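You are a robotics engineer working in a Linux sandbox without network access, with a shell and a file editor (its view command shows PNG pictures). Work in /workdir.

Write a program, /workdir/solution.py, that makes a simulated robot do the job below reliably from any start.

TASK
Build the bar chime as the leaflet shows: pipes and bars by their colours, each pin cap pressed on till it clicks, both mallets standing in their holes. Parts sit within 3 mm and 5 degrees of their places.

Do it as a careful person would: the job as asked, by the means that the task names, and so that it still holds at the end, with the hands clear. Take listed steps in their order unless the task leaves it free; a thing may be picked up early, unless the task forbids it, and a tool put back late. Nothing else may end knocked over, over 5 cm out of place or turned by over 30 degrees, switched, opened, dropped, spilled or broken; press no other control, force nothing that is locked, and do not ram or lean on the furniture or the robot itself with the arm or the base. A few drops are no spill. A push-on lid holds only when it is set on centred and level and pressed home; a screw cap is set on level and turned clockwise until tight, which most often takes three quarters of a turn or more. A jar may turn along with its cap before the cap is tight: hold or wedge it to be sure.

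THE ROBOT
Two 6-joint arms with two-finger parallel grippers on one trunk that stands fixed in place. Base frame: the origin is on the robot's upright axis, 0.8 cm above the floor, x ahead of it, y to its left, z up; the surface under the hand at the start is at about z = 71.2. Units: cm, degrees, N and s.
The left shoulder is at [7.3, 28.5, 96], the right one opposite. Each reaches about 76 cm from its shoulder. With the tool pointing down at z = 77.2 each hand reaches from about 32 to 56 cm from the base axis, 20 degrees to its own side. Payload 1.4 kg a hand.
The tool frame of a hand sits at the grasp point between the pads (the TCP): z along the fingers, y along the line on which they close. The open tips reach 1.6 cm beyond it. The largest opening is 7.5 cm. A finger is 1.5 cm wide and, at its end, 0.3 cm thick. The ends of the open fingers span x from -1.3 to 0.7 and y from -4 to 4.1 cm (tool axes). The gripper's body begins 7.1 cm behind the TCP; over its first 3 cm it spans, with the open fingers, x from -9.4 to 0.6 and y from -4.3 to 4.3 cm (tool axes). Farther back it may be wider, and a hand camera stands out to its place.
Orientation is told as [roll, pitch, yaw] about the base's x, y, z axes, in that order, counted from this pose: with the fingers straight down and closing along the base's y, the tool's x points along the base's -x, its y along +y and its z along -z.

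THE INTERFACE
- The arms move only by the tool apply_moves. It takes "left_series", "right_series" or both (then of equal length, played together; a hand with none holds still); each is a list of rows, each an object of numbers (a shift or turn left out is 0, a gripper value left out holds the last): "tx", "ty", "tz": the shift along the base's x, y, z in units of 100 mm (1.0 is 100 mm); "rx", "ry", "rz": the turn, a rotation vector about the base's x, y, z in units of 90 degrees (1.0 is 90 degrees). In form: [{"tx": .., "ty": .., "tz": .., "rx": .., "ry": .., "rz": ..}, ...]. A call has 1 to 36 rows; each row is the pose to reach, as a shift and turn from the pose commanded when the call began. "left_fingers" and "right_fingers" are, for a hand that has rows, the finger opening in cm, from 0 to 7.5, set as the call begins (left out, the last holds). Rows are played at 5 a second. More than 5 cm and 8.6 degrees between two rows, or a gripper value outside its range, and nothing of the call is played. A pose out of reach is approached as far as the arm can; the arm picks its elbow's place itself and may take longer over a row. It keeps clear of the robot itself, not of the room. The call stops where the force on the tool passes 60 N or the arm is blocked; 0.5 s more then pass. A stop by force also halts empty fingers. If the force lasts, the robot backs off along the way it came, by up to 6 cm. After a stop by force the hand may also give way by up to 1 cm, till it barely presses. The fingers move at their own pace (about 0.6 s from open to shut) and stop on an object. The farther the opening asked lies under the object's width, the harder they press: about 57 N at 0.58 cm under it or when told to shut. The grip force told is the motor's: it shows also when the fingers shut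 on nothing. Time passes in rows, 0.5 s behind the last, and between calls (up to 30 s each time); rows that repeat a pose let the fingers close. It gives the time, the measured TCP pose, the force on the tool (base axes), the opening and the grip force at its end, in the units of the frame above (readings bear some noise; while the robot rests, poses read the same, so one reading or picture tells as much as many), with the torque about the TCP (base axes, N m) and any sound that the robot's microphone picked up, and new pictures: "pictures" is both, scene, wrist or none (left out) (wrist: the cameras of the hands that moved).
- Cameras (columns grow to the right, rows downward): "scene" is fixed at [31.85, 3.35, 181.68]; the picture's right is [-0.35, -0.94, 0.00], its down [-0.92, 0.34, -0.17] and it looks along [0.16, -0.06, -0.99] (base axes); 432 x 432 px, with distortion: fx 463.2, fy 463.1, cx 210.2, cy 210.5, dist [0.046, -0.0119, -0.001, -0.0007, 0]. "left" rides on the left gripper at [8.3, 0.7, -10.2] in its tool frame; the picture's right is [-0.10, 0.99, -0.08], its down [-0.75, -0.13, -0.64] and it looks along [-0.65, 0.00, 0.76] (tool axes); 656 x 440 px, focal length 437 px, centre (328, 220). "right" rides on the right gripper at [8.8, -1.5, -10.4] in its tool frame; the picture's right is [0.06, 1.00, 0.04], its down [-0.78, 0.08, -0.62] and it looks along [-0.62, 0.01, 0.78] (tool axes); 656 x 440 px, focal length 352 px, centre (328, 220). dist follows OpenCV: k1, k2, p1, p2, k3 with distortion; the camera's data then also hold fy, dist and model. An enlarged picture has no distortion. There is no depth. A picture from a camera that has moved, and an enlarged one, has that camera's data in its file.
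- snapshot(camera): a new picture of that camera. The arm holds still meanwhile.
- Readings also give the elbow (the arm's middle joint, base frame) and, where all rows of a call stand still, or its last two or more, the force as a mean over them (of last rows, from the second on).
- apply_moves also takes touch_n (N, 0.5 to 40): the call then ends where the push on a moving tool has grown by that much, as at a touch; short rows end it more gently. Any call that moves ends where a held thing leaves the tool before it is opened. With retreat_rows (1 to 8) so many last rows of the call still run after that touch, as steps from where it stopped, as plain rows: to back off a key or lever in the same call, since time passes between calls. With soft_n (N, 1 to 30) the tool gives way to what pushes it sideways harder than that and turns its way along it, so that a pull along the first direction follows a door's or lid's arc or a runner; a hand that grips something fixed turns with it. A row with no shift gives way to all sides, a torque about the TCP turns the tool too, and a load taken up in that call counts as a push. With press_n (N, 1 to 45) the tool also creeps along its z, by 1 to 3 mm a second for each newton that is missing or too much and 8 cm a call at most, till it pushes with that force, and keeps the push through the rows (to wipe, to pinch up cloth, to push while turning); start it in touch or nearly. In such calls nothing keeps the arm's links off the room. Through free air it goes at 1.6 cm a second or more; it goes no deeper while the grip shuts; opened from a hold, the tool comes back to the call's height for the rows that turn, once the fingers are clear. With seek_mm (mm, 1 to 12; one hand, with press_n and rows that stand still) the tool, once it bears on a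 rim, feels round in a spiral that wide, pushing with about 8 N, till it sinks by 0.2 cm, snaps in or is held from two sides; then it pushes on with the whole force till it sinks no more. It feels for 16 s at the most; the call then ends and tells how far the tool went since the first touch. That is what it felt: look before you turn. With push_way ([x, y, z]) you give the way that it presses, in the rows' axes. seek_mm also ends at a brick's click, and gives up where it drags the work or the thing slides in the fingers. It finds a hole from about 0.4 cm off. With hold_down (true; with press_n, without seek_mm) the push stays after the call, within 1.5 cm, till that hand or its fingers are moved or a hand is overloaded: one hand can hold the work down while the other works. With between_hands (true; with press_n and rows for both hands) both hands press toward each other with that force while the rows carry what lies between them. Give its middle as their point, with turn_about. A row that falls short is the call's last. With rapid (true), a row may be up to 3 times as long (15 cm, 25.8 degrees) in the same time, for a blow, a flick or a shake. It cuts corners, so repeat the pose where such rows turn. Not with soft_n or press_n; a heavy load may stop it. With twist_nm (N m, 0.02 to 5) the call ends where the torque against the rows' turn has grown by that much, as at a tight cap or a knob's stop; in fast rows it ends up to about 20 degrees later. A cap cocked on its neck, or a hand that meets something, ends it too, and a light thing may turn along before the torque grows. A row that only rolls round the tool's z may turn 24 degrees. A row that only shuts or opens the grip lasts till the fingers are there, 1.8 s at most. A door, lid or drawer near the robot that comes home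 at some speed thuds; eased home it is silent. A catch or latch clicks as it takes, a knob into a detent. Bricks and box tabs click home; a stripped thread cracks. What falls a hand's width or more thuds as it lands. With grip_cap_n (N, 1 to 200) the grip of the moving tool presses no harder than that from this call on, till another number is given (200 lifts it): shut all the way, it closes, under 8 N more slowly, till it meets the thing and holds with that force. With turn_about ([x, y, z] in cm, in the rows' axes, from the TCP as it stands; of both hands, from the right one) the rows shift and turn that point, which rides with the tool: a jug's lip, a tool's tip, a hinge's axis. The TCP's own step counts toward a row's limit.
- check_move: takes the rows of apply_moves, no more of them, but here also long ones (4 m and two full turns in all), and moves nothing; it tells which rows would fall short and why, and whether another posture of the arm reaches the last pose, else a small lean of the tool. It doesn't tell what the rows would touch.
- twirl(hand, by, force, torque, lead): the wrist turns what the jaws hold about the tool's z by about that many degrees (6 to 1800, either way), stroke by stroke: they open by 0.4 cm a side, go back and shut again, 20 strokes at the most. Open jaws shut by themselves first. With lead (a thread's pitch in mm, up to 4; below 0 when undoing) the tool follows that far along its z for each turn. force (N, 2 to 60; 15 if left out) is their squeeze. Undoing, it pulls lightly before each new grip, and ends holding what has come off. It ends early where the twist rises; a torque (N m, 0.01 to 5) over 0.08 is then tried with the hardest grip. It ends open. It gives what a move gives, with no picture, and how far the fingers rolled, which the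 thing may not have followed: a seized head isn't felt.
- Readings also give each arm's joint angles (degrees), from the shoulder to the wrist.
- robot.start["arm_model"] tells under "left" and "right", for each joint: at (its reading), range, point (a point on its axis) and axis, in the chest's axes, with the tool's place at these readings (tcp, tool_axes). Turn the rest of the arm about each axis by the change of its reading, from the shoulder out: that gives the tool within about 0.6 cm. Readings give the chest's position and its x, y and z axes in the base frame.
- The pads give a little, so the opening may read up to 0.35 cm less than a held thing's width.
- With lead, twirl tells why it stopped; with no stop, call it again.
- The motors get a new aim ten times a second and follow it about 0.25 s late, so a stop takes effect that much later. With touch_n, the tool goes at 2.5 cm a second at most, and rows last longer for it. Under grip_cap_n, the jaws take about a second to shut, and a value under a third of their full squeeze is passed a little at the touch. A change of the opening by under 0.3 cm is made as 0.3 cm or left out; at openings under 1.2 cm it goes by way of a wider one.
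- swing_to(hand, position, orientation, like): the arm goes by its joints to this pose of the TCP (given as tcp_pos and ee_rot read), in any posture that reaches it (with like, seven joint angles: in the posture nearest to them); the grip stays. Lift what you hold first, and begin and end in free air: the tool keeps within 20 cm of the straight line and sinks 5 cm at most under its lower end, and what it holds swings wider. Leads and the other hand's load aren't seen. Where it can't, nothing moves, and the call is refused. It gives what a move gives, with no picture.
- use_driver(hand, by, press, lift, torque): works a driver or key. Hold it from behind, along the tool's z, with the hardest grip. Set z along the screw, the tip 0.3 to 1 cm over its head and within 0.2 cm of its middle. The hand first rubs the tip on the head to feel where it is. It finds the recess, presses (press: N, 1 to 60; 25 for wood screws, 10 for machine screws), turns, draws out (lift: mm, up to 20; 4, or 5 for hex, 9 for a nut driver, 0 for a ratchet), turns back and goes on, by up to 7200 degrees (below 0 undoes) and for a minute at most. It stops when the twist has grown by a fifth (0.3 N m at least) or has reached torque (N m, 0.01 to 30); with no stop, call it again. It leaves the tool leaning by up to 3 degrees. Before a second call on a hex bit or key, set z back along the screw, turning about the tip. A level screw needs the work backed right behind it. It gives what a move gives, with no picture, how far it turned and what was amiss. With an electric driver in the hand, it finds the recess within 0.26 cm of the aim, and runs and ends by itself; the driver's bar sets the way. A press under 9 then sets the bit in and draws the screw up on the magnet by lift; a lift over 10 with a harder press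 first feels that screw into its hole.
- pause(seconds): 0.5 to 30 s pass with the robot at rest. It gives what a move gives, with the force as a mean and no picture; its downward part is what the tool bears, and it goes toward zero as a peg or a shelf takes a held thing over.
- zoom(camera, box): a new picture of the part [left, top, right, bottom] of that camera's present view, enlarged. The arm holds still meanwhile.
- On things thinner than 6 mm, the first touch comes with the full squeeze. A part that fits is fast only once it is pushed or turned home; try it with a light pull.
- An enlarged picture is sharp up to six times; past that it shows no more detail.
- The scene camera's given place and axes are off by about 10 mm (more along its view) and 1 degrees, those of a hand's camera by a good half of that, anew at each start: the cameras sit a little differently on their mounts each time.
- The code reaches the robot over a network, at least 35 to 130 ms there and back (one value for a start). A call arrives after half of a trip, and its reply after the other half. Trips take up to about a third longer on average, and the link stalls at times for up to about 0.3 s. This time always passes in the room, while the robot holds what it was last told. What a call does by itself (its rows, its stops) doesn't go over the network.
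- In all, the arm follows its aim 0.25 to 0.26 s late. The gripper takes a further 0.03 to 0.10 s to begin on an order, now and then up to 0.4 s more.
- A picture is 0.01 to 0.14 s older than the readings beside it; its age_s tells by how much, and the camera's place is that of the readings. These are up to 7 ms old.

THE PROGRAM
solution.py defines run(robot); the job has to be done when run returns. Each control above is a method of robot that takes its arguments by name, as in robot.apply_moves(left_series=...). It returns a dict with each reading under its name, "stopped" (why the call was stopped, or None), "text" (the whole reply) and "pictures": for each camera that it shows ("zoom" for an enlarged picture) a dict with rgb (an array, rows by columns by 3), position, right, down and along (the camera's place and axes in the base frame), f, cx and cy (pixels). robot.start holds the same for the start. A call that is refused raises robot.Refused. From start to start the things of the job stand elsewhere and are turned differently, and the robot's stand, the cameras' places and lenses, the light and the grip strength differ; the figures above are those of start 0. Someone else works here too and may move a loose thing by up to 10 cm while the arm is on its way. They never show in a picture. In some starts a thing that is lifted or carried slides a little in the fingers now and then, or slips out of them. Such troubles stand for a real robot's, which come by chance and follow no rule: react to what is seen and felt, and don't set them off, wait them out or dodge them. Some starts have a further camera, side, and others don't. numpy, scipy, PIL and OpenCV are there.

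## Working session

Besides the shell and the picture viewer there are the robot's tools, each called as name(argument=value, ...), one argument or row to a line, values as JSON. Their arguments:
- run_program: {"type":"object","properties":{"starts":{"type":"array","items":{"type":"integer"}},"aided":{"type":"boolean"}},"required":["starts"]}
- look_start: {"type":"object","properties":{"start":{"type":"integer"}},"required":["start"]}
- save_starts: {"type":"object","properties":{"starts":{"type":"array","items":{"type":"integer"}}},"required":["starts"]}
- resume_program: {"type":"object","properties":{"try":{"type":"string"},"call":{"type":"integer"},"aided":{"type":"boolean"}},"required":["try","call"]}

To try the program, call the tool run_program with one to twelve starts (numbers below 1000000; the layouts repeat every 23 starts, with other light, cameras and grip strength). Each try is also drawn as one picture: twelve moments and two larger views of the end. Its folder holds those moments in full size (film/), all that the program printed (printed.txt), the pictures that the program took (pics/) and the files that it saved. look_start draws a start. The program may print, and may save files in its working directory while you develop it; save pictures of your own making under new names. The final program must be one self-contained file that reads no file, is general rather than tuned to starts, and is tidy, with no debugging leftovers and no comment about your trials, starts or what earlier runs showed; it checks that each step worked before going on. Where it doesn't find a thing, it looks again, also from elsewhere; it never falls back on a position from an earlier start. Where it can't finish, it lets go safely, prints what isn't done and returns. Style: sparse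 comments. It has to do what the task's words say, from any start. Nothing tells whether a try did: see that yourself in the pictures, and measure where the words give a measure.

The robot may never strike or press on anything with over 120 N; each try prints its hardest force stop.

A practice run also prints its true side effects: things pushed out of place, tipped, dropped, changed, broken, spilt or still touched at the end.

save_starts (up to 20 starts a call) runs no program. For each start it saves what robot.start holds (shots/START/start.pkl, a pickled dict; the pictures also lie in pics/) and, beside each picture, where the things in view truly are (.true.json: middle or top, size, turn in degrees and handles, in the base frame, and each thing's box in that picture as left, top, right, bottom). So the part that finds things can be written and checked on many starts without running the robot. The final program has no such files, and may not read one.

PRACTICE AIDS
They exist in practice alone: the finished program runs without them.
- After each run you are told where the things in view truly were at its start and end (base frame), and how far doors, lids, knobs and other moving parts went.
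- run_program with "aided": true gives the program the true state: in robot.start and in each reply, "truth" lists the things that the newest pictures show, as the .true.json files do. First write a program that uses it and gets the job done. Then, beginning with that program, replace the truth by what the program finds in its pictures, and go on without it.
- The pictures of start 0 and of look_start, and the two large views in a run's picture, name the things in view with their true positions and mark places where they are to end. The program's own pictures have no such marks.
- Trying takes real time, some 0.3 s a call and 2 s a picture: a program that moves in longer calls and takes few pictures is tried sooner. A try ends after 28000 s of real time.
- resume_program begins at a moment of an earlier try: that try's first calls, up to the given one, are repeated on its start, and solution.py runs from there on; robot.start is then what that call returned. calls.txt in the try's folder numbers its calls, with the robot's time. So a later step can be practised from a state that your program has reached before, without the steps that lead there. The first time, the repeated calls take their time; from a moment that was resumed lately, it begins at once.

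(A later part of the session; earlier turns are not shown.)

```bash
cd /workdir && cat src/1_vis.py src/2_kit.py
```

```text
import functools
import itertools
from collections import namedtuple

import cv2
import numpy as np
from scipy.linalg import block_diag
from scipy.optimize import least_squares
from scipy.sparse.csgraph import dijkstra
from scipy.spatial import ConvexHull
from scipy.spatial.distance import cdist
from scipy.spatial.transform import Rotation

UP = np.array([0.0, 0.0, 1.0])
BACKDROP = (170, 170, 175)
DIM = 12.0


# ---------------------------------------------------------------- geometry

def unit(v):
    v = np.asarray(v, float)
    return v / np.maximum(np.linalg.norm(v, axis=-1, keepdims=True), 1e-12)


def pose(p=(0, 0, 0), R=None):
    T = np.eye(4)
    T[:3, 3] = p
    if R is not None:
        T[:3, :3] = R
    return T


def turn(rotvec_deg):
    return Rotation.from_rotvec(np.array(rotvec_deg, float), degrees=True).as_matrix()


def rotvec(R):
    return Rotation.from_matrix(np.array(R[:3, :3])).as_rotvec(degrees=True)


def inv(T):
    return pose(-T[:3, :3].T @ T[:3, 3], T[:3, :3].T)


def carry(T, points):
    return np.asarray(points, float) @ T[:3, :3].T + T[:3, 3]


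def nudged(T, step):
    """T shifted by step[:3] (cm) and turned about its own origin by step[3:] (degrees)."""
    return pose(T[:3, 3] + step[:3], turn(step[3:]) @ T[:3, :3])


def offset(A, B):
    """The step that nudges B onto A."""
    return np.r_[A[:3, 3] - B[:3, 3], rotvec(A[:3, :3] @ B[:3, :3].T)]


def raised(T, height):
    lifted = T.copy()
    lifted[..., 2, 3] += height
    return lifted


def swing(a, b):
    """The smallest turn (a rotation vector in degrees) from direction a to direction b."""
    axis = np.cross(a, b)
    return unit(axis + [1e-9, 0, 0]) * np.degrees(np.arctan2(np.linalg.norm(axis), np.dot(a, b)))


def spun(T, angle):
    return T @ pose(R=turn((0, 0, angle)))


# ---------------------------------------------------------------- pictures

class View:
    """A picture with its camera; T is the camera's pose (right, down, along)."""

    def __init__(self, picture):
        self.rgb = np.asarray(picture["rgb"], np.float32)
        u, _, v = np.linalg.svd(np.array([picture[k] for k in ("right", "down", "along")], float).T)
        self.told = pose(picture["position"], u @ v)
        self.T = self.told
        self.f = float(picture["f"])
        self.centre = np.array([picture["cx"], picture["cy"]], float) - 0.5
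        self.size = np.array(self.rgb.shape[1::-1])
        self.tint = 0j
        if picture.get("dist") is not None:
            lens = np.array([[self.f, 0, self.centre[0]], [0, self.f, self.centre[1]], [0, 0, 1]])
            raw = lens.copy()
            raw[1, 1] = picture.get("fy", self.f)
            self.rgb = cv2.undistort(self.rgb, raw, np.array(picture["dist"], float), None, lens)

    def project(self, points):
        q = (np.asarray(points, float) - self.T[:3, 3]) @ self.T[:3, :3]
        return q[..., :2] / np.maximum(q[..., 2:], 1e-3) * self.f + self.centre

    def rays(self, pixels):
        x = (np.asarray(pixels, float) - self.centre) / self.f
        return unit(np.concatenate([x, np.ones_like(x[..., :1])], -1) @ self.T[:3, :3].T)

    def on_level(self, pixels, z):
        d = self.rays(pixels)
        return self.T[:3, 3] + d * (z - self.T[2, 3]) / d[..., 2:]

    def inside(self, pixels, margin=3):
        return ((pixels > margin) & (pixels < self.size - 1 - margin)).all(-1)

    def slope(self, corner, cells, shrink):
        """The direction of the colour change in a shrunk window of the picture (3 along x, 3 along y)."""
        window = cv2.warpAffine(self.rgb, np.c_[np.eye(2), -corner], tuple(cells * shrink),
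                                flags=cv2.INTER_NEAREST, borderMode=cv2.BORDER_REPLICATE)
        small = np.log(cv2.GaussianBlur(cv2.resize(window, tuple(cells), interpolation=cv2.INTER_AREA), (0, 0), 0.8) + DIM)
        g = np.concatenate([cv2.Sobel(small, -1, 1, 0), cv2.Sobel(small, -1, 0, 1)], 2) / 8
        return g / (np.linalg.norm(g, axis=2, keepdims=True) + 0.04)

    def scale(self, point):
        """Pixels per cm at this point."""
        return self.f / max((point - self.T[:3, 3]) @ self.T[:3, 2], 1.0)

    def sample(self, pixels):
        grid = np.asarray(pixels, np.float32)
        flat = grid.reshape(len(grid), -1, 2)
        out = cv2.remap(self.rgb, flat[..., 0], flat[..., 1], cv2.INTER_LINEAR, borderMode=cv2.BORDER_REPLICATE)
        return out.reshape(grid.shape[:-1] + (3,))

    def sharpen(self, tiles):
        """Enlarges the picture and lays enlarged tiles into it, matched to its colours."""
        gain = tiles[0].f / self.f
        coarse = cv2.resize(self.rgb, None, fx=gain, fy=gain, interpolation=cv2.INTER_LINEAR)
        self.rgb, self.f, self.centre = coarse.copy(), tiles[0].f, (self.centre + 0.5) * gain - 0.5
        self.size = np.array(coarse.shape[1::-1])
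        for tile in tiles:
            k = self.f / tile.f
            laid = cv2.warpAffine(np.dstack([tile.rgb, np.ones_like(tile.rgb[..., 0])]),
                                  np.c_[k * np.eye(2), self.centre - k * tile.centre], tuple(self.size))
            covered = laid[..., 3] > 0.99
            fine = laid[covered, :3]
            self.rgb[covered] = fine * np.median((coarse[covered] + 1) / (fine + 1), axis=0)


def chroma(rgb):
    """Colour without brightness, as a complex number whose angle is the hue."""
    return np.log(np.asarray(rgb, np.float32) + DIM) @ (np.exp(2j * np.pi * np.arange(3) / 3) / 1.225)


def hue_gap(tint, rgb):
    return np.abs(np.angle(tint * np.conj(chroma(rgb))))


# ---------------------------------------------------------------- shapes

class Solid:
    """A convex shape in its body's axes, held as planes for ray casting."""

    rounding = 0.0

    def __init__(self, corners, colour, drawn=True):
        self.corners = np.asarray(corners, float)
        self.colour = np.array(colour, float)
        self.drawn = drawn
        self.planes = np.unique(ConvexHull(self.corners).equations.round(6), axis=0)
        self.middle = (self.corners.min(0) + self.corners.max(0)) / 2
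        self.half = self.corners.max(0) - self.middle
        self.radius = np.linalg.norm(self.corners - self.middle, axis=1).max()

    def faces(self, eye, points):
        """Which points of its surface are not hidden by the shape itself."""
        front = self.planes[self.planes[:, :3] @ eye + self.planes[:, 3] > 0]
        return (points @ front[:, :3].T + front[:, 3] > -0.04).any(1)

    def hit(self, eye, rays):
        """Distance along each ray (inf where it misses) and the normal there."""
        slope = rays @ self.planes[:, :3].T
        slope[np.abs(slope) < 1e-9] = 1e-9
        t = -(self.planes[:, :3] @ eye + self.planes[:, 3]) / slope
        entry = np.where(slope < 0, t, -np.inf)
        near, far = entry.max(1), np.where(slope > 0, t, np.inf).min(1)
        return np.where((near < far) & (near > 0), near, np.inf), self.planes[entry.argmax(1), :3]


def line_samples(a, b, step):
    n = int(np.clip(np.linalg.norm(b - a) / step, 1, 40))
    return a + np.outer((np.arange(n) + 0.5) / n, b - a), np.tile(unit(b - a), (n, 1))


def ring_samples(centre, u, v, step):
    n = int(np.clip(2 * np.pi * np.linalg.norm(u) / step, 10, 60))
    a = np.arange(n)[:, None] * 2 * np.pi / n
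    return centre + np.cos(a) * u + np.sin(a) * v, unit(np.cos(a) * v - np.sin(a) * u)


class Block(Solid):
    """A six-sided shape, its corners ordered by x, then y, then z."""

    def outline(self, eye, step):
        return [line_samples(self.corners[i], self.corners[i | bit], step)
                for i in range(8) for bit in (1, 2, 4) if not i & bit]


class Box(Block):
    def __init__(self, x, y, length, width, bottom, top, colour, drawn=True):
        super().__init__([(x + i * length / 2, y + j * width / 2, z)
                          for i in (-1, 1) for j in (-1, 1) for z in (bottom, top)], colour, drawn)


class Round(Solid):
    """An upright cylinder or cone stump; a very flat one stands for a hole or a mark."""

    def __init__(self, x, y, radius, bottom, top, colour, top_radius=None, drawn=True):
        self.ends = [(np.array([x, y, bottom]), radius), (np.array([x, y, top]), top_radius or radius)]
        self.rounding = radius
        a = np.arange(24) * np.pi / 12
        ring = np.c_[np.cos(a), np.sin(a), 0 * a]
        super().__init__(np.vstack([c + r * ring for c, r in self.ends]), colour, drawn)

    def outline(self, eye, step):
        (low, r0), (high, r1) = self.ends
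        rings = [ring_samples(c, np.array([r, 0, 0]), np.array([0, r, 0]), step) for c, r in self.ends]
        if high[2] - low[2] < 0.04:
            return rings[1:]
        e = eye - low
        ratio = (r0 + (r1 - r0) * e[2] / (high[2] - low[2])) / max(np.hypot(e[0], e[1]), 1e-6)
        if abs(ratio) < 1:
            for side in (-1, 1):
                a = np.arctan2(e[1], e[0]) + side * np.arccos(ratio)
                out = np.array([np.cos(a), np.sin(a), 0])
                rings.append(line_samples(low + r0 * out, high + r1 * out, step))
        return rings


class Ball:
    drawn = True

    def __init__(self, z, radius, colour):
        self.middle, self.radius, self.colour = np.array([0, 0, z]), radius, np.array(colour, float)
        self.half, self.rounding = np.full(3, radius), radius

    def faces(self, eye, points):
        return np.ones(len(points), bool)

    def hit(self, eye, rays):
        along = rays @ (self.middle - eye)
        gap = along ** 2 - np.sum((self.middle - eye) ** 2) + self.radius ** 2
        t = along - np.sqrt(np.maximum(gap, 0))
        return np.where((gap > 0) & (t > 0), t, np.inf), unit(eye + t[:, None] * rays - self.middle)

    def outline(self, eye, step):
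        d = eye - self.middle
        k = min(self.radius ** 2 / (d @ d), 0.99)
        u = unit(np.cross(d, [0.3, 0.9, 0.1])) * self.radius * np.sqrt(1 - k)
        return [ring_samples(self.middle + k * d, u, np.cross(unit(d), u), step)]


class Body:
    def __init__(self, solids, T=None):
        self.solids, self.T = solids, T
        self.low = np.min([s.middle - s.half for s in solids], axis=0)
        self.high = np.max([s.middle + s.half for s in solids], axis=0)

    def gaps(self, centres, radii, most):
        """How far each of these spheres stays from the body, counted up to most."""
        local = carry(inv(self.T), centres.reshape(-1, 3))
        radii = np.broadcast_to(radii, centres.shape[:-1]).ravel()
        gaps, near = np.full(len(local), float(most)), np.arange(len(local))
        for k in (2, 1, 0):
            along = local[near, k]
            near = near[np.maximum(self.low[k] - along, along - self.high[k]) < radii[near] + most]
        local, radii = local[near], radii[near]
        for solid in self.solids if len(near) else ():
            if solid.half[2] > 0.02:
                x, y, z = (np.abs(local - solid.middle) - solid.half).T
                level = beyond(x + solid.rounding, y + solid.rounding) - solid.rounding
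                gaps[near] = np.minimum(gaps[near], beyond(level, z) - radii)
        return gaps.reshape(centres.shape[:-1])


def beyond(a, b):
    """The signed distance from a corner, given the distances from its two sides."""
    return np.where((a > 0) & (b > 0), np.sqrt(a * a + b * b), np.maximum(a, b))


def cast(view, pixels, bodies):
    """What each pixel shows: distance, id of the solid and its rough colour."""
    rays = view.rays(pixels)
    depth, owner = np.full(len(rays), np.inf), np.zeros(len(rays), np.int64)
    colour = np.tile(np.array(BACKDROP, float), (len(rays), 1))
    for body in bodies:
        eye, local = carry(inv(body.T), view.T[:3, 3]), rays @ body.T[:3, :3]
        for solid in body.solids:
            d = solid.middle - eye
            near = np.flatnonzero(d @ d - (local @ d) ** 2 < solid.radius ** 2)
            if len(near):
                t, normal = solid.hit(eye, local[near])
                first = t < depth[near]
                k = near[first]
                depth[k], owner[k] = t[first], id(solid)
                colour[k] = np.outer(0.55 + 0.45 * np.maximum(normal[first] @ body.T[2, :3], 0), solid.colour)
    return depth, owner, colour


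class Edges:
    """The visible edge points of one body in one view, with the colour step expected across each."""

    def __init__(self, view, body, others, spacing=5.0, limit=900):
        self.view, self.body = view, body
        eye = carry(inv(body.T), view.T[:3, 3])
        points, tangents, owner = [], [], []
        for solid in body.solids:
            if solid.drawn:
                p, t = map(np.vstack, zip(*solid.outline(eye, spacing * np.linalg.norm(solid.middle - eye) / view.f)))
                front = solid.faces(eye, p)
                points.append(p[front])
                tangents.append(t[front])
                owner.append(np.full(front.sum(), id(solid)))
        self.points, self.tangents, self.owner = np.vstack(points), np.vstack(tangents), np.concatenate(owner)
        self.keep(view.inside(self.pixels()))
        pixels, normals = self.pixels(), self.normals()
        bodies = [body] + [b for b in others if b is not body]
        n = len(pixels)
        depth, owner, colour = cast(view, np.vstack([pixels - 1.6 * normals, pixels + 1.6 * normals]), bodies)
        depth, owner, colour = depth.reshape(2, n), owner.reshape(2, n), colour.reshape(2, n, 3)
        distance = np.linalg.norm(self.points - eye, axis=1)
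        slack = 0.05 + 7 * distance / view.f
        step = np.log(colour[1] + DIM) - np.log(colour[0] + DIM)
        own = owner == self.owner
        size = np.linalg.norm(step, axis=1)
        grey = (owner[0] != owner[1]) & (size < 1.5) & (abs(chroma(colour)) < 0.12).all(0)
        chosen = np.flatnonzero(own.any(0) & (own | (depth > distance - slack)).all(0) & (grey | (size > 0.1)))
        chosen = chosen[np.linspace(0, len(chosen) - 1, min(limit, len(chosen))).astype(int)]
        self.keep(chosen)
        self.step, self.grey = unit(step[chosen]), grey[chosen]

    def keep(self, which):
        self.points, self.tangents, self.owner = self.points[which], self.tangents[which], self.owner[which]

    def pixels(self):
        return self.view.project(carry(self.body.T, self.points))

    def normals(self):
        ahead = self.view.project(carry(self.body.T, self.points + 0.01 * self.tangents)) - self.pixels()
        return unit(ahead[:, ::-1] * [1, -1])

    def match(self, reach):
        """Looks along each normal for the edge; sets normal, found (pixels) and weight (0 where none)."""
        pixels, self.normal = self.pixels(), self.normals()
        self.found, self.weight = pixels, np.zeros(len(pixels))
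        if not len(pixels):
            return
        k = np.arange(-int(reach) - 3, int(reach) + 4)
        grid = pixels[:, None] + k[:, None] * self.normal[:, None]
        side = (self.normal[:, ::-1] * [1, -1])[:, None]
        profile = sum(self.view.sample(grid + s * side) for s in (-2, -1, 0, 1, 2)) / 5
< truncated lines 356-366 >
...st]
        shift = k[3:-3][best] + np.clip(0.5 * (c - a) / np.maximum(2 * b - a - c, 1e-6), -0.5, 0.5)
        self.found, self.weight = pixels + shift[:, None] * self.normal, score[row, best]

    def errors(self):
        return np.sum((self.pixels() - self.found) * self.normal, axis=1)

    def support(self, within=1.5):
        return float(np.mean((self.weight > 0.25) & (np.abs(self.errors()) < within))) if len(self.points) else 0.0

    def gradients(self):
        """The points in the base frame, and how each one's error changes as it moves."""
        points, view = carry(self.body.T, self.points), self.view
        q = (points - view.T[:3, 3]) @ view.T[:3, :3]
        g = np.c_[self.normal, -np.sum(self.normal * q[:, :2], axis=1) / q[:, 2]] * view.f / q[:, 2:]
        return points, g @ view.T[:3, :3].T

    def expected_slopes(self):
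        normals = self.normals()
        return np.c_[normals[:, :1] * self.step, normals[:, 1:] * self.step].astype(np.float32)

    def agreement(self, poses, shrink):
        """How well the edges agree with the picture for each of these poses of the body."""
        pixels = self.view.project(self.points @ poses[:, :3, :3].swapaxes(1, 2) + poses[:, None, :3, 3])
        cells = self.view.size // shrink
        x, y = np.moveaxis(((pixels + 0.5) // shrink).clip(0, cells - 1).astype(int), -1, 0)
        along = np.einsum("pnc,nc->pn", self.view.slope(np.zeros(2), cells, shrink)[y, x], self.expected_slopes())
        return np.sum(np.maximum(along, 0) ** 2, axis=1)

    def best_shift(self, reach, shrink):
        """The picture shift (pixels) at which the edges agree best with the picture, and how well."""
        n = int(np.ceil(reach / shrink))
        pixels = self.pixels()
        shown = self.view.inside(pixels, 0)
        if not shown.any():
            return np.zeros(2), 0.0
        corner = np.floor(pixels[shown].min(0)) - (n + 2) * shrink
        cells = ((pixels[shown] - corner + 0.5) // shrink).astype(int)
        slope = self.view.slope(corner, cells.max(0) + n + 3, shrink)
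        score = np.zeros((2 * n + 1, 2 * n + 1), np.float32)
        for (x, y), w in zip(cells, self.expected_slopes()[shown]):
            score += np.maximum(slope[y - n:y + n + 1, x - n:x + n + 1] @ w, 0) ** 2
        y, x = np.unravel_index(score.argmax(), score.shape) if score.any() else (n, n)
        return shrink * np.array([x - n, y - n], float), float(score.max()) / len(pixels)


def support(edge_sets):
    """The share of the expected edge points that the pictures bear out, and their number."""
    count = sum(len(e.points) for e in edge_sets)
    return sum(e.support() * len(e.points) for e in edge_sets) / max(count, 1), count


class Unknown:
    """A pose to be fitted, shared by some bodies or views; spread is its covariance beforehand."""

    def __init__(self, things, spread):
        self.things, self.prior, self.firmness = things, things[0].T, np.linalg.inv(spread)

    @property
    def T(self):
        return self.things[0].T

    def put(self, T):
        for thing in self.things:
            thing.T = T

    def effect(self, edges, points, slopes):
        sign = (edges.body in self.things) - (edges.view in self.things)
        return sign * np.c_[slopes, np.radians(np.cross(points - self.T[:3, 3], slopes))]


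def refine(unknowns, make_edges, reaches):
    """Moves bodies and views till the edges fit; gives the last edges and the covariance."""
    firmness = block_diag(*[u.firmness for u in unknowns])
    for reach in reaches:
        edge_sets = make_edges()
        for edges in edge_sets:
            edges.match(reach)
        for _ in range(3):
            H, g = firmness, firmness @ np.concatenate([offset(u.T, u.prior) for u in unknowns])
            for edges in edge_sets:
                points, slopes = edges.gradients()
                J, e = np.hstack([u.effect(edges, points, slopes) for u in unknowns]), edges.errors()
                w = edges.weight / (1 + (e / (0.4 + reach / 4)) ** 2) / (0.5 + reach / 4) ** 2
                H, g = H + J.T @ (J * w[:, None]), g + J.T @ (w * e)
            for u, step in zip(unknowns, np.linalg.solve(H, -g).reshape(-1, 6)):
                u.put(nudged(u.T, step))
    return edge_sets, np.linalg.inv(H)


def loose(shift, angle):
    """A pose covariance from standard deviations in cm and degrees."""
    return np.diag(np.r_[np.ones(3) * shift, np.ones(3) * angle] ** 2)


def aim_roughly(view, body, others, reach, turns=(0,), zooms=(0,)):
    """Turns the view's camera so that the body falls about where the picture shows it."""
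    edges, start = Edges(view, body, others, limit=300), view.T
    if len(edges.points) < 20:
        return
    distance = np.linalg.norm(carry(body.T, edges.points).mean(0) - start[:3, 3])
    tries = []
    for angle in turns:
        for zoom in zooms:
            view.T = nudged(start, np.r_[start[:3, 2] * zoom * distance, start[:3, 2] * angle])
            shift, score = edges.best_shift(reach, 3)
            middle = edges.pixels().mean(0)
            tries.append((score, nudged(view.T, np.r_[0, 0, 0, swing(view.rays(middle + shift), view.rays(middle))])))
    view.T = max(tries, key=lambda t: t[0])[1]


# ---------------------------------------------------------------- the kit (cm, at scale 1)

COLOURS = ("red", "orange", "yellow", "green", "blue", "purple")
PAINT = ((200, 49, 42), (235, 112, 45), (230, 200, 55), (60, 150, 70), (55, 80, 180), (122, 60, 180))
VIVID = (0.45, 0.55, 0.45, 0.3, 0.22, 0.2)
WOOD, BROWN, STEEL, FELT = (225, 180, 135), (165, 85, 65), (150, 150, 155), (105, 130, 110)
WHITE, SHADE, BLACK = (235, 230, 230), (45, 40, 35), (30, 30, 30)

FRAME_SIZE = (12.96, 29.32, 7.79)
WALL, PITCH, PAD_TOP, NEAR_PIN, FAR_PIN = 2.283, 4.1, 1.476, 1.83, 1.24
PIN_X = (5.259, 4.968, 4.680, 4.316, 4.054, 3.736)
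MALLET_HOLE, CAP_GAP = (4.935, 13.535), 0.15
MAT, RAIL, STAND = 1.33, 0.89, 2.87
STANDS = ((-0.96, -23.84), (-0.96, -32.41))
PIPE_HEIGHTS = (7.33, 6.47, 5.71, 4.76, 4.18, 3.43)
BAR_LENGTHS = (19.03, 18.01, 16.95, 15.61, 14.67, 13.52)
ROUGH_DECK_Z = 80.6
CELL = 0.125


def frame_solids(s):
    """The frame about the middle of its deck: x towards the mallet holes, y towards red."""
    width, length, height = np.array(FRAME_SIZE) * s
    solids = [Box(0, 0, width, length - 2 * WALL * s, -0.74 * s, 0, WOOD)]
    for side in (1, -1):
        solids.append(Box(0, side * (length - WALL * s) / 2, width, WALL * s, -height, 0, BROWN))
        solids.append(Round(MALLET_HOLE[0] * s, side * MALLET_HOLE[1] * s, 0.435 * s, -0.01, 0.005, SHADE))
    for i, paint in enumerate(PAINT):
        y, top = (2.5 - i) * PITCH * s, PAD_TOP * s
        solids.append(Round(0, y, 1.2 * s, -0.01, 0.005, SHADE))
        for x, pin in ((-PIN_X[i] * s, NEAR_PIN * s), (PIN_X[i] * s, FAR_PIN * s)):
            solids += [Box(x, y, 1.1 * s, 2.44 * s, 0, 1.319 * s, BROWN),
                       Box(x, y, 1.1 * s, 2.44 * s, 1.319 * s, top, paint),
                       Round(x, y, 0.227 * s, top, top + pin - 0.12 * s, STEEL)]
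    return solids


def board_solids(s):
    """The mat that holds the frame, with its cleats, rails and stands, in the frame's axes."""
    z = -FRAME_SIZE[2] * s
    strips = [(x, 28.44, 0.9, 20.96, RAIL) for x in (-8.57, -18.11)]
    for side in (1, -1):
        strips += [(-16.68, side * 4.77, 9.08, 0.9, RAIL), (side * 7.01, 0, 0.89, 23.43, 0.71),
                   (0, side * 15.23, 8.98, 0.89, 0.71)]
    return ([Box(-7.81 * s, 0, 30.87 * s, 81.99 * s, z - MAT * s, z, FELT)]
            + [Box(x * s, y * s, a * s, b * s, z, z + h * s, WOOD) for x, y, a, b, h in strips]
            + [Round(x * s, y * s, 1.29 * s, z, z + STAND * s, WOOD) for x, y in STANDS])


def room_solids(s):
    """The table, and the space kept free for the leaflet and the side walls, in the frame's axes."""
    z = -(FRAME_SIZE[2] + MAT) * s
    return ([Box(0, 0, 200, 300, z - 20, z, BACKDROP, False), Box(35, 0, 30, 70, z, z + 45, WHITE, False)]
            + [Box(0, y, 300, 40, z, z + 100, BACKDROP, False) for y in (-81, 81)])


def find_frame(view):
    """The frame's rough pose: a drawing of it from above is matched against the flattened picture."""
    cell = 0.3
    xs, ys = np.meshgrid(np.arange(-24, 25) * cell, np.arange(-51, 52) * cell, indexing="ij")
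    above = View(dict(rgb=np.zeros((1, 1, 3)), position=(0, 0, 500), right=(1, 0, 0), down=(0, -1, 0),
                      along=(0, 0, -1), f=500, cx=0, cy=0))
    drawn = [Body(frame_solids(1) + [Box(0, 0, 40, 40, -9, -8, FELT)], pose())]
    pattern = cast(above, above.project(np.c_[xs.ravel(), ys.ravel(), 0 * xs.ravel()]), drawn)[2]

    def tints(rgb):
        light = np.log(cv2.GaussianBlur(rgb.astype(np.float32), (0, 0), 0.8) + DIM)
        return light - 0.6 * light.mean(2, keepdims=True)

    pattern = tints(pattern.reshape(xs.shape + (3,)))
    steps = np.arange(-190, 191) * cell
    grid = np.stack(np.meshgrid(steps, steps, [0], indexing="ij"), -1)[:, :, 0]
    tries = []
    for yaw in range(-180, 180, 4):
        T = pose((50, 5, ROUGH_DECK_Z), turn((0, 0, yaw)))
        score = cv2.matchTemplate(tints(view.sample(view.project(carry(T, grid)))), pattern, cv2.TM_CCOEFF_NORMED)
        i, j = np.unravel_index(score.argmax(), score.shape)
        tries.append((score[i, j], T @ pose(grid[i + 24, j + 51])))
    return max(tries, key=lambda t: t[0])


def beads(bottom, top, radius):
    """Spheres (x, y, z, radius) along the z axis."""
    return [(0, 0, z, radius) for z in np.linspace(bottom, top, int((top - bottom) / 0.8) + 2)]


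class Part(Body):
    """A loose part about the point by which it is gripped; its z is up when it sits in its place.

    width: between the fingers; length: from the origin down to its lower end; bite: how far beyond the TCP
    the origin is held; seat: its place in the frame's axes; entry: how far it sinks from the first touch to there;
    rests: the ways it can lie, each with the origin's height; spins: the turns about z that change nothing.
    """

    spins = range(0, 360, 15)
    shifts = (0,)
    tilts = (-45, -35, -25, -12, 0, 10, 18, 25, 32, 39, 45, 52, 60, 70, 90, 125, 140)
    colour = None
    drop = 0.0
    reach = 0.9

    def __init__(self, name, solids, spheres):
        super().__init__(solids)
        self.name, self.spheres, self.done = name, np.array(spheres), False
        self.foot = np.array([0, 0, -self.length])
        choices = list(itertools.product(self.tilts, self.shifts, self.bites))
        self.grips = np.array([pose((shift, 0, 0), facing(0, tilt)) @ pose((0, 0, -bite))
                               for tilt, shift, bite in choices])
        self.grip_costs = np.array([min(abs(tilt - 15) / 32, 1.8) ** 2 + abs(shift) / 6 + 8 * (bite - self.bites[0])
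                                    for tilt, shift, bite in choices])

    def mouths(self):
        """Where along the frame's x the part meets its hole or pins, and how far it sinks there."""
        return [(0, self.entry)]

    def variants(self):
        """The poses that look like the present one from afar."""
        return [self.T]


def lying(lean, height, step):
    return [(turn((0, 0, yaw)) @ turn((0, lean, 0)), height) for yaw in range(0, 360, step)]


class Pipe(Part):
    bites = (0.8,)
    drop = 0.6

    def __init__(self, i, s):
        half, self.length, self.width = 0.55 * s, (PIPE_HEIGHTS[i] - 0.55) * s, 2.76 * s
        solids = [Round(0, 0, 1.14 * s, -self.length, -half, (95, 100, 95)),
                  Round(0, 0, 1.39 * s, -half, half, PAINT[i])]
        for z in (half, -self.length):
            solids += [Round(0, 0, 1.145 * s, z - 0.005, z + 0.005, WHITE),
                       Round(0, 0, s, z - 0.01, z + 0.01, (80, 80, 85))]
        super().__init__(COLOURS[i] + " pipe", solids, beads(1.1 - self.length, -0.5, 1.4 * s))
        self.colour, self.seat, self.entry = i, pose((0, (2.5 - i) * PITCH * s, half)), self.length - half
        self.rests = [(np.eye(3), self.length), (turn((180, 0, 0)), half)] + lying(90 - 14 / self.entry, 1.42 * s, 15)
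        self.set_downs = self.rests[:1] + self.rests[2::4]


class Bar(Part):
    bites = (1.1, 1.35)
    reach = 2.5
    spins = (0, 180)
    shifts = (0, -2, 2, -3.5, 3.5)
    tilts = (-25, -12, 0, 10, 18, 25, 32, 39)

    def __init__(self, i, s):
        self.length, self.width, self.span = 0.38 * s, 2.465 * s, BAR_LENGTHS[i] * s
        solids = [Box(0, 0, self.span, self.width, -self.length, self.length, PAINT[i])]
        solids += [Round(x * PIN_X[i] * s, 0, 0.36 * s, self.length - 0.005, self.length + 0.005, SHADE)
                   for x in (1, -1)]
        spheres = [(x * (self.span / 2 - 0.3), y * s, 0, self.length)
                   for x in np.linspace(-1, 1, 19) for y in (-0.9, 0, 0.9)]
        super().__init__(COLOURS[i] + " bar", solids, spheres)
        self.colour, self.entry = i, NEAR_PIN * s
        self.seat = pose((0, (2.5 - i) * PITCH * s, PAD_TOP * s + self.length))
        self.rests = lying(0, self.length, 4)[:45]
        self.set_downs = self.rests[::9]
        self.pins = np.array([(-PIN_X[i], NEAR_PIN), (PIN_X[i], FAR_PIN)]) * s

    def mouths(self):
        return self.pins

    def variants(self):
        return [raised(self.T, z) @ pose(R=turn((0, lean, 0))) for z in (-0.8, -0.4, 0, 0.3) for lean in (0, -6, 6)]


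class Cap(Part):
    bites = (1.15, 1.4)

    def __init__(self, s):
        self.length, self.width = 0.9 * s, 1.335 * s
        solids = [Round(0, 0, 0.668 * s, -self.length, 0.21 * s, WHITE),
                  Round(0, 0, 0.668 * s, 0.21 * s, 0.435 * s, WHITE, 0.482 * s),
                  Round(0, 0, 0.24 * s, -self.length - 0.005, -self.length + 0.005, SHADE)]
        super().__init__("pin cap", solids, [(0, 0, -0.23 * s, 0.7 * s)])
        self.seat, self.entry = None, (NEAR_PIN - 0.76 - CAP_GAP) * s
        self.rests = [(np.eye(3), self.length), (turn((180, 0, 0)), 0.435 * s)] + lying(90, 0.668 * s, 20)
        self.set_downs = self.rests[:1] + self.rests[2::3]

    def variants(self):
        x, y, z = carry(self.T, self.spheres[0, :3])
        return [pose((x, y, z - self.width / 2 + height), R) for R, height in self.rests]


class Mallet(Part):
    bites = (0.5, 0.85)
    tilts = (-25, -12, 0, 10, 20, 30, 40, 50, 60, 70, 80, 90)

    def __init__(self, s):
        self.length, self.width = 16.1 * s, 2.17 * s
        solids = [Round(0, 0, 0.37 * s, -self.length, -1.02 * s, (215, 160, 105)), Ball(0, 1.08 * s, BLACK)]
        super().__init__("mallet", solids, beads(0.4 - self.length, -1, 0.45 * s) + [(0, 0, 0, 1.08 * s)])
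        self.seat, self.entry = None, STAND * s
        self.rests = lying(87.5, 1.08 * s, 4)
        self.set_downs = self.rests[::15]

    def leans(self, upright):
        """The ways it may lean in a socket."""
        foot = pose((0, 0, -self.length))
        return [upright @ foot @ pose(R=turn((x, y, 0))) @ inv(foot)
                for x in np.linspace(-3, 3, 5) for y in np.linspace(-3, 3, 5)]
```

```bash
cd /workdir && sed -n 352,370p src/1_vis.py; cat src/3_arm.py
```

```text
        k = np.arange(-int(reach) - 3, int(reach) + 4)
        grid = pixels[:, None] + k[:, None] * self.normal[:, None]
        side = (self.normal[:, ::-1] * [1, -1])[:, None]
        profile = sum(self.view.sample(grid + s * side) for s in (-2, -1, 0, 1, 2)) / 5
        slope = (profile[:, 3:-1] - profile[:, 1:-3]) + 0.5 * (profile[:, 4:] - profile[:, :-4])
        step = np.log(profile[:, 4:] + DIM) - np.log(profile[:, :-4] + DIM)
        size, contrast = np.linalg.norm(slope, axis=2), np.linalg.norm(step, axis=2)
        agree = np.einsum("nkc,nc->nk", unit(step), self.step)
        agree[self.grey] = np.maximum(agree[self.grey], 0.6)  # grey on grey may be lighter or darker
        score = (contrast / (contrast + 0.15) * np.clip((agree + 0.1) / 0.8, 0, 1) * (contrast > 0.07))[:, 1:-1]
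        a, b, c = size[:, :-2], size[:, 1:-1], size[:, 2:]
        score = score * ((b >= a) & (b > c))
        best = (score * np.exp(-0.7 * (k[3:-3] / reach) ** 2)).argmax(1)
        row = np.arange(len(best))
        a, b, c = a[row, best], b[row, best], c[row, best]
        shift = k[3:-3][best] + np.clip(0.5 * (c - a) / np.maximum(2 * b - a - c, 1e-6), -0.5, 0.5)
        self.found, self.weight = pixels + shift[:, None] * self.normal, score[row, best]

    def errors(self):


# ---------------------------------------------------------------- the arms

DOWN = np.diag([-1.0, 1.0, -1.0])
SHOULDER, UPPER_ARM, FOREARM, WRIST, HAND = 2.0, 26.4, (24.5, 6.0), 7.4, (16.63, 4.4)
FOLDED = (-26, 109, 72, 90, 0)
SHAKE = np.array([0.6, 0.5, -1.0, 1.0, 1.0, 1.0])
GIVE = 32.8 / np.array([80, 80, 80, 11, 10, 10])  # (180 / pi)^2 / 100 over each joint's stiffness (N m / rad)
SAG = np.array([[0, 0.43, 0, 0, 0, 0], [0, 0.26, 0.45, 0, 0, 0], [0, 0.08, 0.15, 0.6, 0, 0]])
# Sections of a finger: z, its front and back edge (x), its inner and outer face (y).
FINGER = np.array([(1.6, 0.68, -0.53, 0, 0.28), (-1.06, 0.685, -2.69, 0.047, 0.747),
                   (-5, 0.725, -6.56, 0.378, 2.365), (-7.1, 0.7, -9.4, 0.4, 3)])


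class Trouble(Exception):
    """A step did not work; the job looks at things again."""


def facing(yaw, tilt):
    """Tool axes with the fingers leaning by tilt from straight down towards the heading yaw."""
    return turn((0, 0, yaw)) @ turn((0, -tilt, 0)) @ DOWN


def trunk_solids():
    """The space that the robot keeps free round its base plate, mast and shoulders."""
    return [Box(0, 0, 35.6, 87, 60, 92, BLACK), Box(-2, 0, 16, 60, 90, 97, BLACK), Round(-4, 0, 4, 90, 160, BLACK),
            Box(4, 0, 28, 14, 135, 170, BLACK)] + [Round(6, y, 7, 90, 101, BLACK) for y in (-30, 30)]


def hand_solids(width):
    solids = [Box(-4.2, 0, 10.4, 9, -20, -7, BLACK, False)]
    for side in (1, -1):
        for piece in (FINGER[:2], FINGER[1:3]):
            corners = [[(front, inner, z), (front, outer, z), (back, inner, z), (back, inner + 0.3, z)]
                       for z, front, back, inner, outer in piece]
            solids.append(Block((np.stack(corners, 1).reshape(8, 3) + [0, width / 2, 0]) * [1, side, 1], BLACK))
        solids.append(Box(-4, side * (width / 2 + 1.8), 10, 3.6, -8, -4.8, BLACK, False))
    return solids


def finger_spheres():
    spheres = []
    for z in (1.47, 1.1, 0.65, 0.1, -0.6, -1.4, -2.4, -3.7, -5.6):
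        front, back, inner, outer = (np.interp(-z, -FINGER[:, 0], column) for column in FINGER.T[1:])
        r = (outer - inner) / 2
        count = int((front - back - 2 * r) / max(0.45, 2 * r)) + 2
        spheres += [(x, inner + r, z, r) for x in np.linspace(front - r, back + r, count)]
    return np.array(spheres)


FINGER_SPHERES = finger_spheres()
PALM_SPHERES = ([(x, y, -9, 2.7) for x in (-1.2, -4.4, -7.6) for y in (-3, 0, 3)]
                + [(-4.4, 0, -13, 4.5), (-4.4, 0, -17, 4.5)])


def sag(q):
    """Degrees by which the links hang beyond what the motors read."""
    return np.sin(np.radians(np.cumsum(q[..., 1:4], -1))) @ SAG


class Arm:
    """One arm. Poses are true ones, corrected by the joint zeros, unless they are called read."""

    def __init__(self, robot, side):
        self.robot, self.side, self.sign = robot, side, 1 if side == "left" else -1
        model = robot.start["arm_model"][side]
        self.base = np.array([*model["point"][0][:2], model["point"][1][2]]) + robot.start["chest position"]
        self.limits = np.delete(np.array(model["range"], float), 2, axis=0)
        self.zero, self.clicked = np.zeros(6), False
        self.note(robot.start)
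        self.aim = self.read
        self.mount = inv(self.read) @ View(robot.start["pictures"][side]).told
        self.load, self.hold = None, None

    def note(self, reply):
        self.reply = reply
        axes = Rotation.from_euler("xyz", reply[self.side + "_ee_rot"], degrees=True).as_matrix() @ DOWN
        self.read = pose(reply[self.side + "_tcp_pos"], axes)
        self.width = reply[self.side + "_width"]
        self.clicked |= any(sound in str(reply.get("heard")) for sound in ("snap", "click"))

    def forward(self, q):
        """Tool poses for joint angles; any leading shape."""
        q = np.radians(np.asarray(q, float))
        heading, pitch = -self.sign * q[..., 0], q[..., 1] + q[..., 2] - np.pi / 2
        angles = np.stack([heading, pitch + q[..., 3], self.sign * (q[..., 4] - np.pi / 2)], -1).reshape(-1, 3)
        roll = np.c_[-self.sign * q[..., 5].ravel(), np.full(len(angles), np.pi / 2)]
        R = (Rotation.from_euler("ZYZ", angles) * Rotation.from_euler("XY", roll)).as_matrix()
        out = (SHOULDER + UPPER_ARM * np.sin(q[..., 1]) + FOREARM[0] * np.cos(pitch) + FOREARM[1] * np.sin(pitch)
               + WRIST * np.cos(pitch + q[..., 3]))
        up = (UPPER_ARM * np.cos(q[..., 1]) - FOREARM[0] * np.sin(pitch) + FOREARM[1] * np.cos(pitch)
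              - WRIST * np.sin(pitch + q[..., 3]))
        T = np.zeros(q.shape[:-1] + (4, 4))
        T[..., :3, :3], T[..., 3, 3] = R.reshape(q.shape[:-1] + (3, 3)), 1
        T[..., :3, 3] = (self.base + np.stack([out * np.cos(heading), out * np.sin(heading), up], -1)
                         + HAND[0] * T[..., :3, 2] + HAND[1] * T[..., :3, 0])
        return T

    def inverse(self, T):
        """Joint angles for tool poses; beyond the reach, those of the stretched arm."""
        x, z = T[..., :3, 0], T[..., :3, 2]
        w = T[..., :3, 3] - HAND[0] * z - HAND[1] * x - self.base
        ahead = unit(w * [1, 1, 0])
        pitch = np.arctan2(-z[..., 2], np.sum(z * ahead, -1))
        swing = np.arcsin(np.clip(np.sum(z * np.cross(UP, ahead), -1), -1, 1))
        out, up = np.sum(w * ahead, -1) - SHOULDER - WRIST * np.cos(pitch), w[..., 2] + WRIST * np.sin(pitch)
        a, b, d = UPPER_ARM, np.hypot(*FOREARM), np.hypot(out, up)
        lift = np.pi / 2 - np.arctan2(up, out) - np.arccos(np.clip((a * a + d * d - b * b) / (2 * a * d), -1, 1))
        elbow = np.arccos(np.clip((d * d - a * a - b * b) / (2 * a * b), -1, 1)) + np.arctan2(*FOREARM[::-1])
        under = -(ahead * np.sin(pitch)[..., None] + UP * np.cos(pitch)[..., None])
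        roll = np.arctan2(np.sum(np.cross(under, x) * z, -1), np.sum(under * x, -1))
        return np.degrees(np.stack([-self.sign * np.arctan2(w[..., 1], w[..., 0]), lift, elbow,
                                    pitch - lift - elbow + np.pi / 2, np.pi / 2 + self.sign * swing,
                                    -self.sign * roll], -1))

    def joints(self, T):
        q = self.inverse(T) - self.zero
        return q - sag(q)

    def leeway(self, T):
        """Degrees left to the nearest joint stop or to a nearly stretched elbow."""
        q = self.joints(T)
        return np.minimum(np.minimum(q - self.limits[:, 0], self.limits[:, 1] - q).min(-1), (q[..., 2] - 30) / 3)

    def true(self, read):
        q = self.inverse(read)
        return self.forward(q + self.zero + sag(q))

    @property
    def T(self):
        return self.true(self.read)

    def hand(self):
        return Body(hand_solids(self.width), self.T)

    def spheres(self, T, width, loaded=True):
        """Centres and radii of spheres that cover the arm, with its load, at the tool poses T."""
        finger = FINGER_SPHERES + [0, width / 2, 0, 0]
        local = [finger, finger * [1, -1, 1, 1], PALM_SPHERES,
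                 np.linspace((1.5, 0, -10.5, 1.2), (*self.mount[:3, 3], 1.9), 4)]
        if loaded and self.load:
            local.append(np.c_[carry(self.hold, self.load.spheres[:, :3]), self.load.spheres[:, 3]])
        local = np.vstack(local)
        q = np.radians(self.inverse(T))[..., None]
        ahead = np.cos(q[..., 0, :]) * [1, 0, 0] - np.sin(q[..., 0, :]) * [0, self.sign, 0]
        lift, slant = q[..., 1, :], q[..., 1, :] + q[..., 2, :] - np.arctan2(*FOREARM[::-1])
        elbow = self.base + SHOULDER * ahead + UPPER_ARM * (np.sin(lift) * ahead + np.cos(lift) * UP)
        wrist = elbow + np.hypot(*FOREARM) * (np.sin(slant) * ahead + np.cos(slant) * UP)
        knuckle = q[..., 1:4, :].sum(-2) - 0.55
        motor = wrist + 8.7 * (np.sin(knuckle) * ahead + np.cos(knuckle) * UP)
        centres = [T[..., None, :3, 3] + local[:, :3] @ T[..., :3, :3].swapaxes(-1, -2),
                   np.linspace(elbow, wrist, 6, axis=-2), motor[..., None, :]]
        return np.concatenate(centres, -2), np.r_[local[:, 3], [5.0] * 7]

    def play(self, reads, fingers=None, **options):
        """Plays poses as rows; gives the reason if a call was stopped."""
        if fingers is not None:
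            options[self.side + "_fingers"] = float(np.clip(fingers, 0, 7.5))
        for first in range(0, len(reads), 36):
            batch = reads[first:first + 36]
            rows = [dict(zip(("tx", "ty", "tz", "rx", "ry", "rz"),
                             map(float, offset(T, self.aim) / [10, 10, 10, 90, 90, 90]))) for T in batch]
            self.note(self.robot.apply_moves(**{self.side + "_series": rows}, **options))
            self.aim = batch[-1]
            if self.reply["stopped"]:
                self.aim = self.read
                return self.reply["stopped"]
            if "out of reach" in self.reply["text"]:
                self.take_aim()
                return "out of reach"
        return None

    def take_aim(self):
        """Commands the present pose outright, for when the pose last commanded isn't known."""
        position, orientation, joints = (list(self.reply[f"{self.side}_{name}"])
                                         for name in ("tcp_pos", "ee_rot", "joint angles"))
        self.aim = self.read
        self.note(self.robot.swing_to(hand=self.side, position=position, orientation=orientation, like=joints))

    def rows(self, q, pace):
        """Read poses along a dense list of joint angles, at most pace (cm) apart, easing in and out."""
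        T = self.forward(q)
        turned = Rotation.from_matrix(T[1:, :3, :3] @ T[:-1, :3, :3].transpose(0, 2, 1)).magnitude()
        shifted = np.linalg.norm(np.diff(T[:, :3, 3], axis=0), axis=1)
        along = np.r_[0, np.cumsum(np.maximum(shifted, np.degrees(turned) / 2.1) / pace + 1e-9)]
        n = int(along[-1]) + 3
        speeds = np.minimum(1, np.minimum(np.arange(1, n + 1), np.arange(n, 0, -1)) / 2.5)
        marks = np.cumsum(speeds) / speeds.sum() * along[-1]
        return list(self.forward(np.stack([np.interp(marks, along, column) for column in q.T], -1)))

    def sweep(self, A, B, pace=3.5):
        """Rows from A to B with all joints turning evenly."""
        return self.rows(np.linspace(self.joints(A), self.joints(B), 30), pace)

    def line(self, A, B, pace=1.0):
        """Rows along the straight line from A to B."""
        return self.rows(self.joints(np.array([nudged(A, k * offset(B, A)) for k in np.linspace(0, 1, 12)])), pace)

    def shaken(self, T, size=1.0):
        """A fading shake about T, which lets the joints come to rest in the middle of their friction."""
        return list(self.forward([self.joints(T) + (-1) ** (k // 2) * (1 - (k // 2) / 6) * size * SHAKE
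                                  for k in range(14)]))

    def run(self, rows, fingers=None, **options):
        """Plays rows that nothing should stop."""
        stopped = self.play(rows, fingers, **options)
        if stopped:
            raise Trouble(f"{self.side} arm: {stopped}")

    def fingers(self, width, **options):
        self.run([self.aim] * 3, width, **options)

    def glide(self, T, pace=1.0):
        self.run(self.line(self.true(self.aim), T, pace))

    def dip(self, T, start, end, point=(0, 0, 0)):
        """Settles at the height start over T and sinks slowly to end; gives how far point lagged after each."""
        above, lags = raised(T, start), []
        for rows in (self.line(self.true(self.aim), above, 0.7) + self.shaken(above),
                     self.line(above, raised(T, end), 0.3)):
            self.run(rows)
            lags.append(carry(self.read, point) - carry(self.aim, point))
        return lags

    def press(self, T):
        """Pushes straight down at T through the joints' springs, harder and harder till something clicks."""
        q = self.joints(T)
        sink = self.forward(q)[2, 3] - self.forward(q + np.eye(6))[:, 2, 3]
        for force in range(14, 57, 7):
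            rows = self.rows(np.linspace(self.inverse(self.aim), q + force * sink * GIVE, 12), 0.7)
            if self.clicked or self.play(rows + rows[-1:] * 3):
                break
        self.run(self.sweep(self.true(self.aim), T, 2))

    def fold(self):
        """Draws the arm in over its own base."""
        above = raised(self.T, max(104 - self.T[2, 3], 0))
        above = above if self.leeway(above) > 0 else self.T
        folded = self.forward([min(self.inverse(above)[0], 30), *FOLDED])
        self.run(self.sweep(self.T, above) + self.sweep(above, folded))
```

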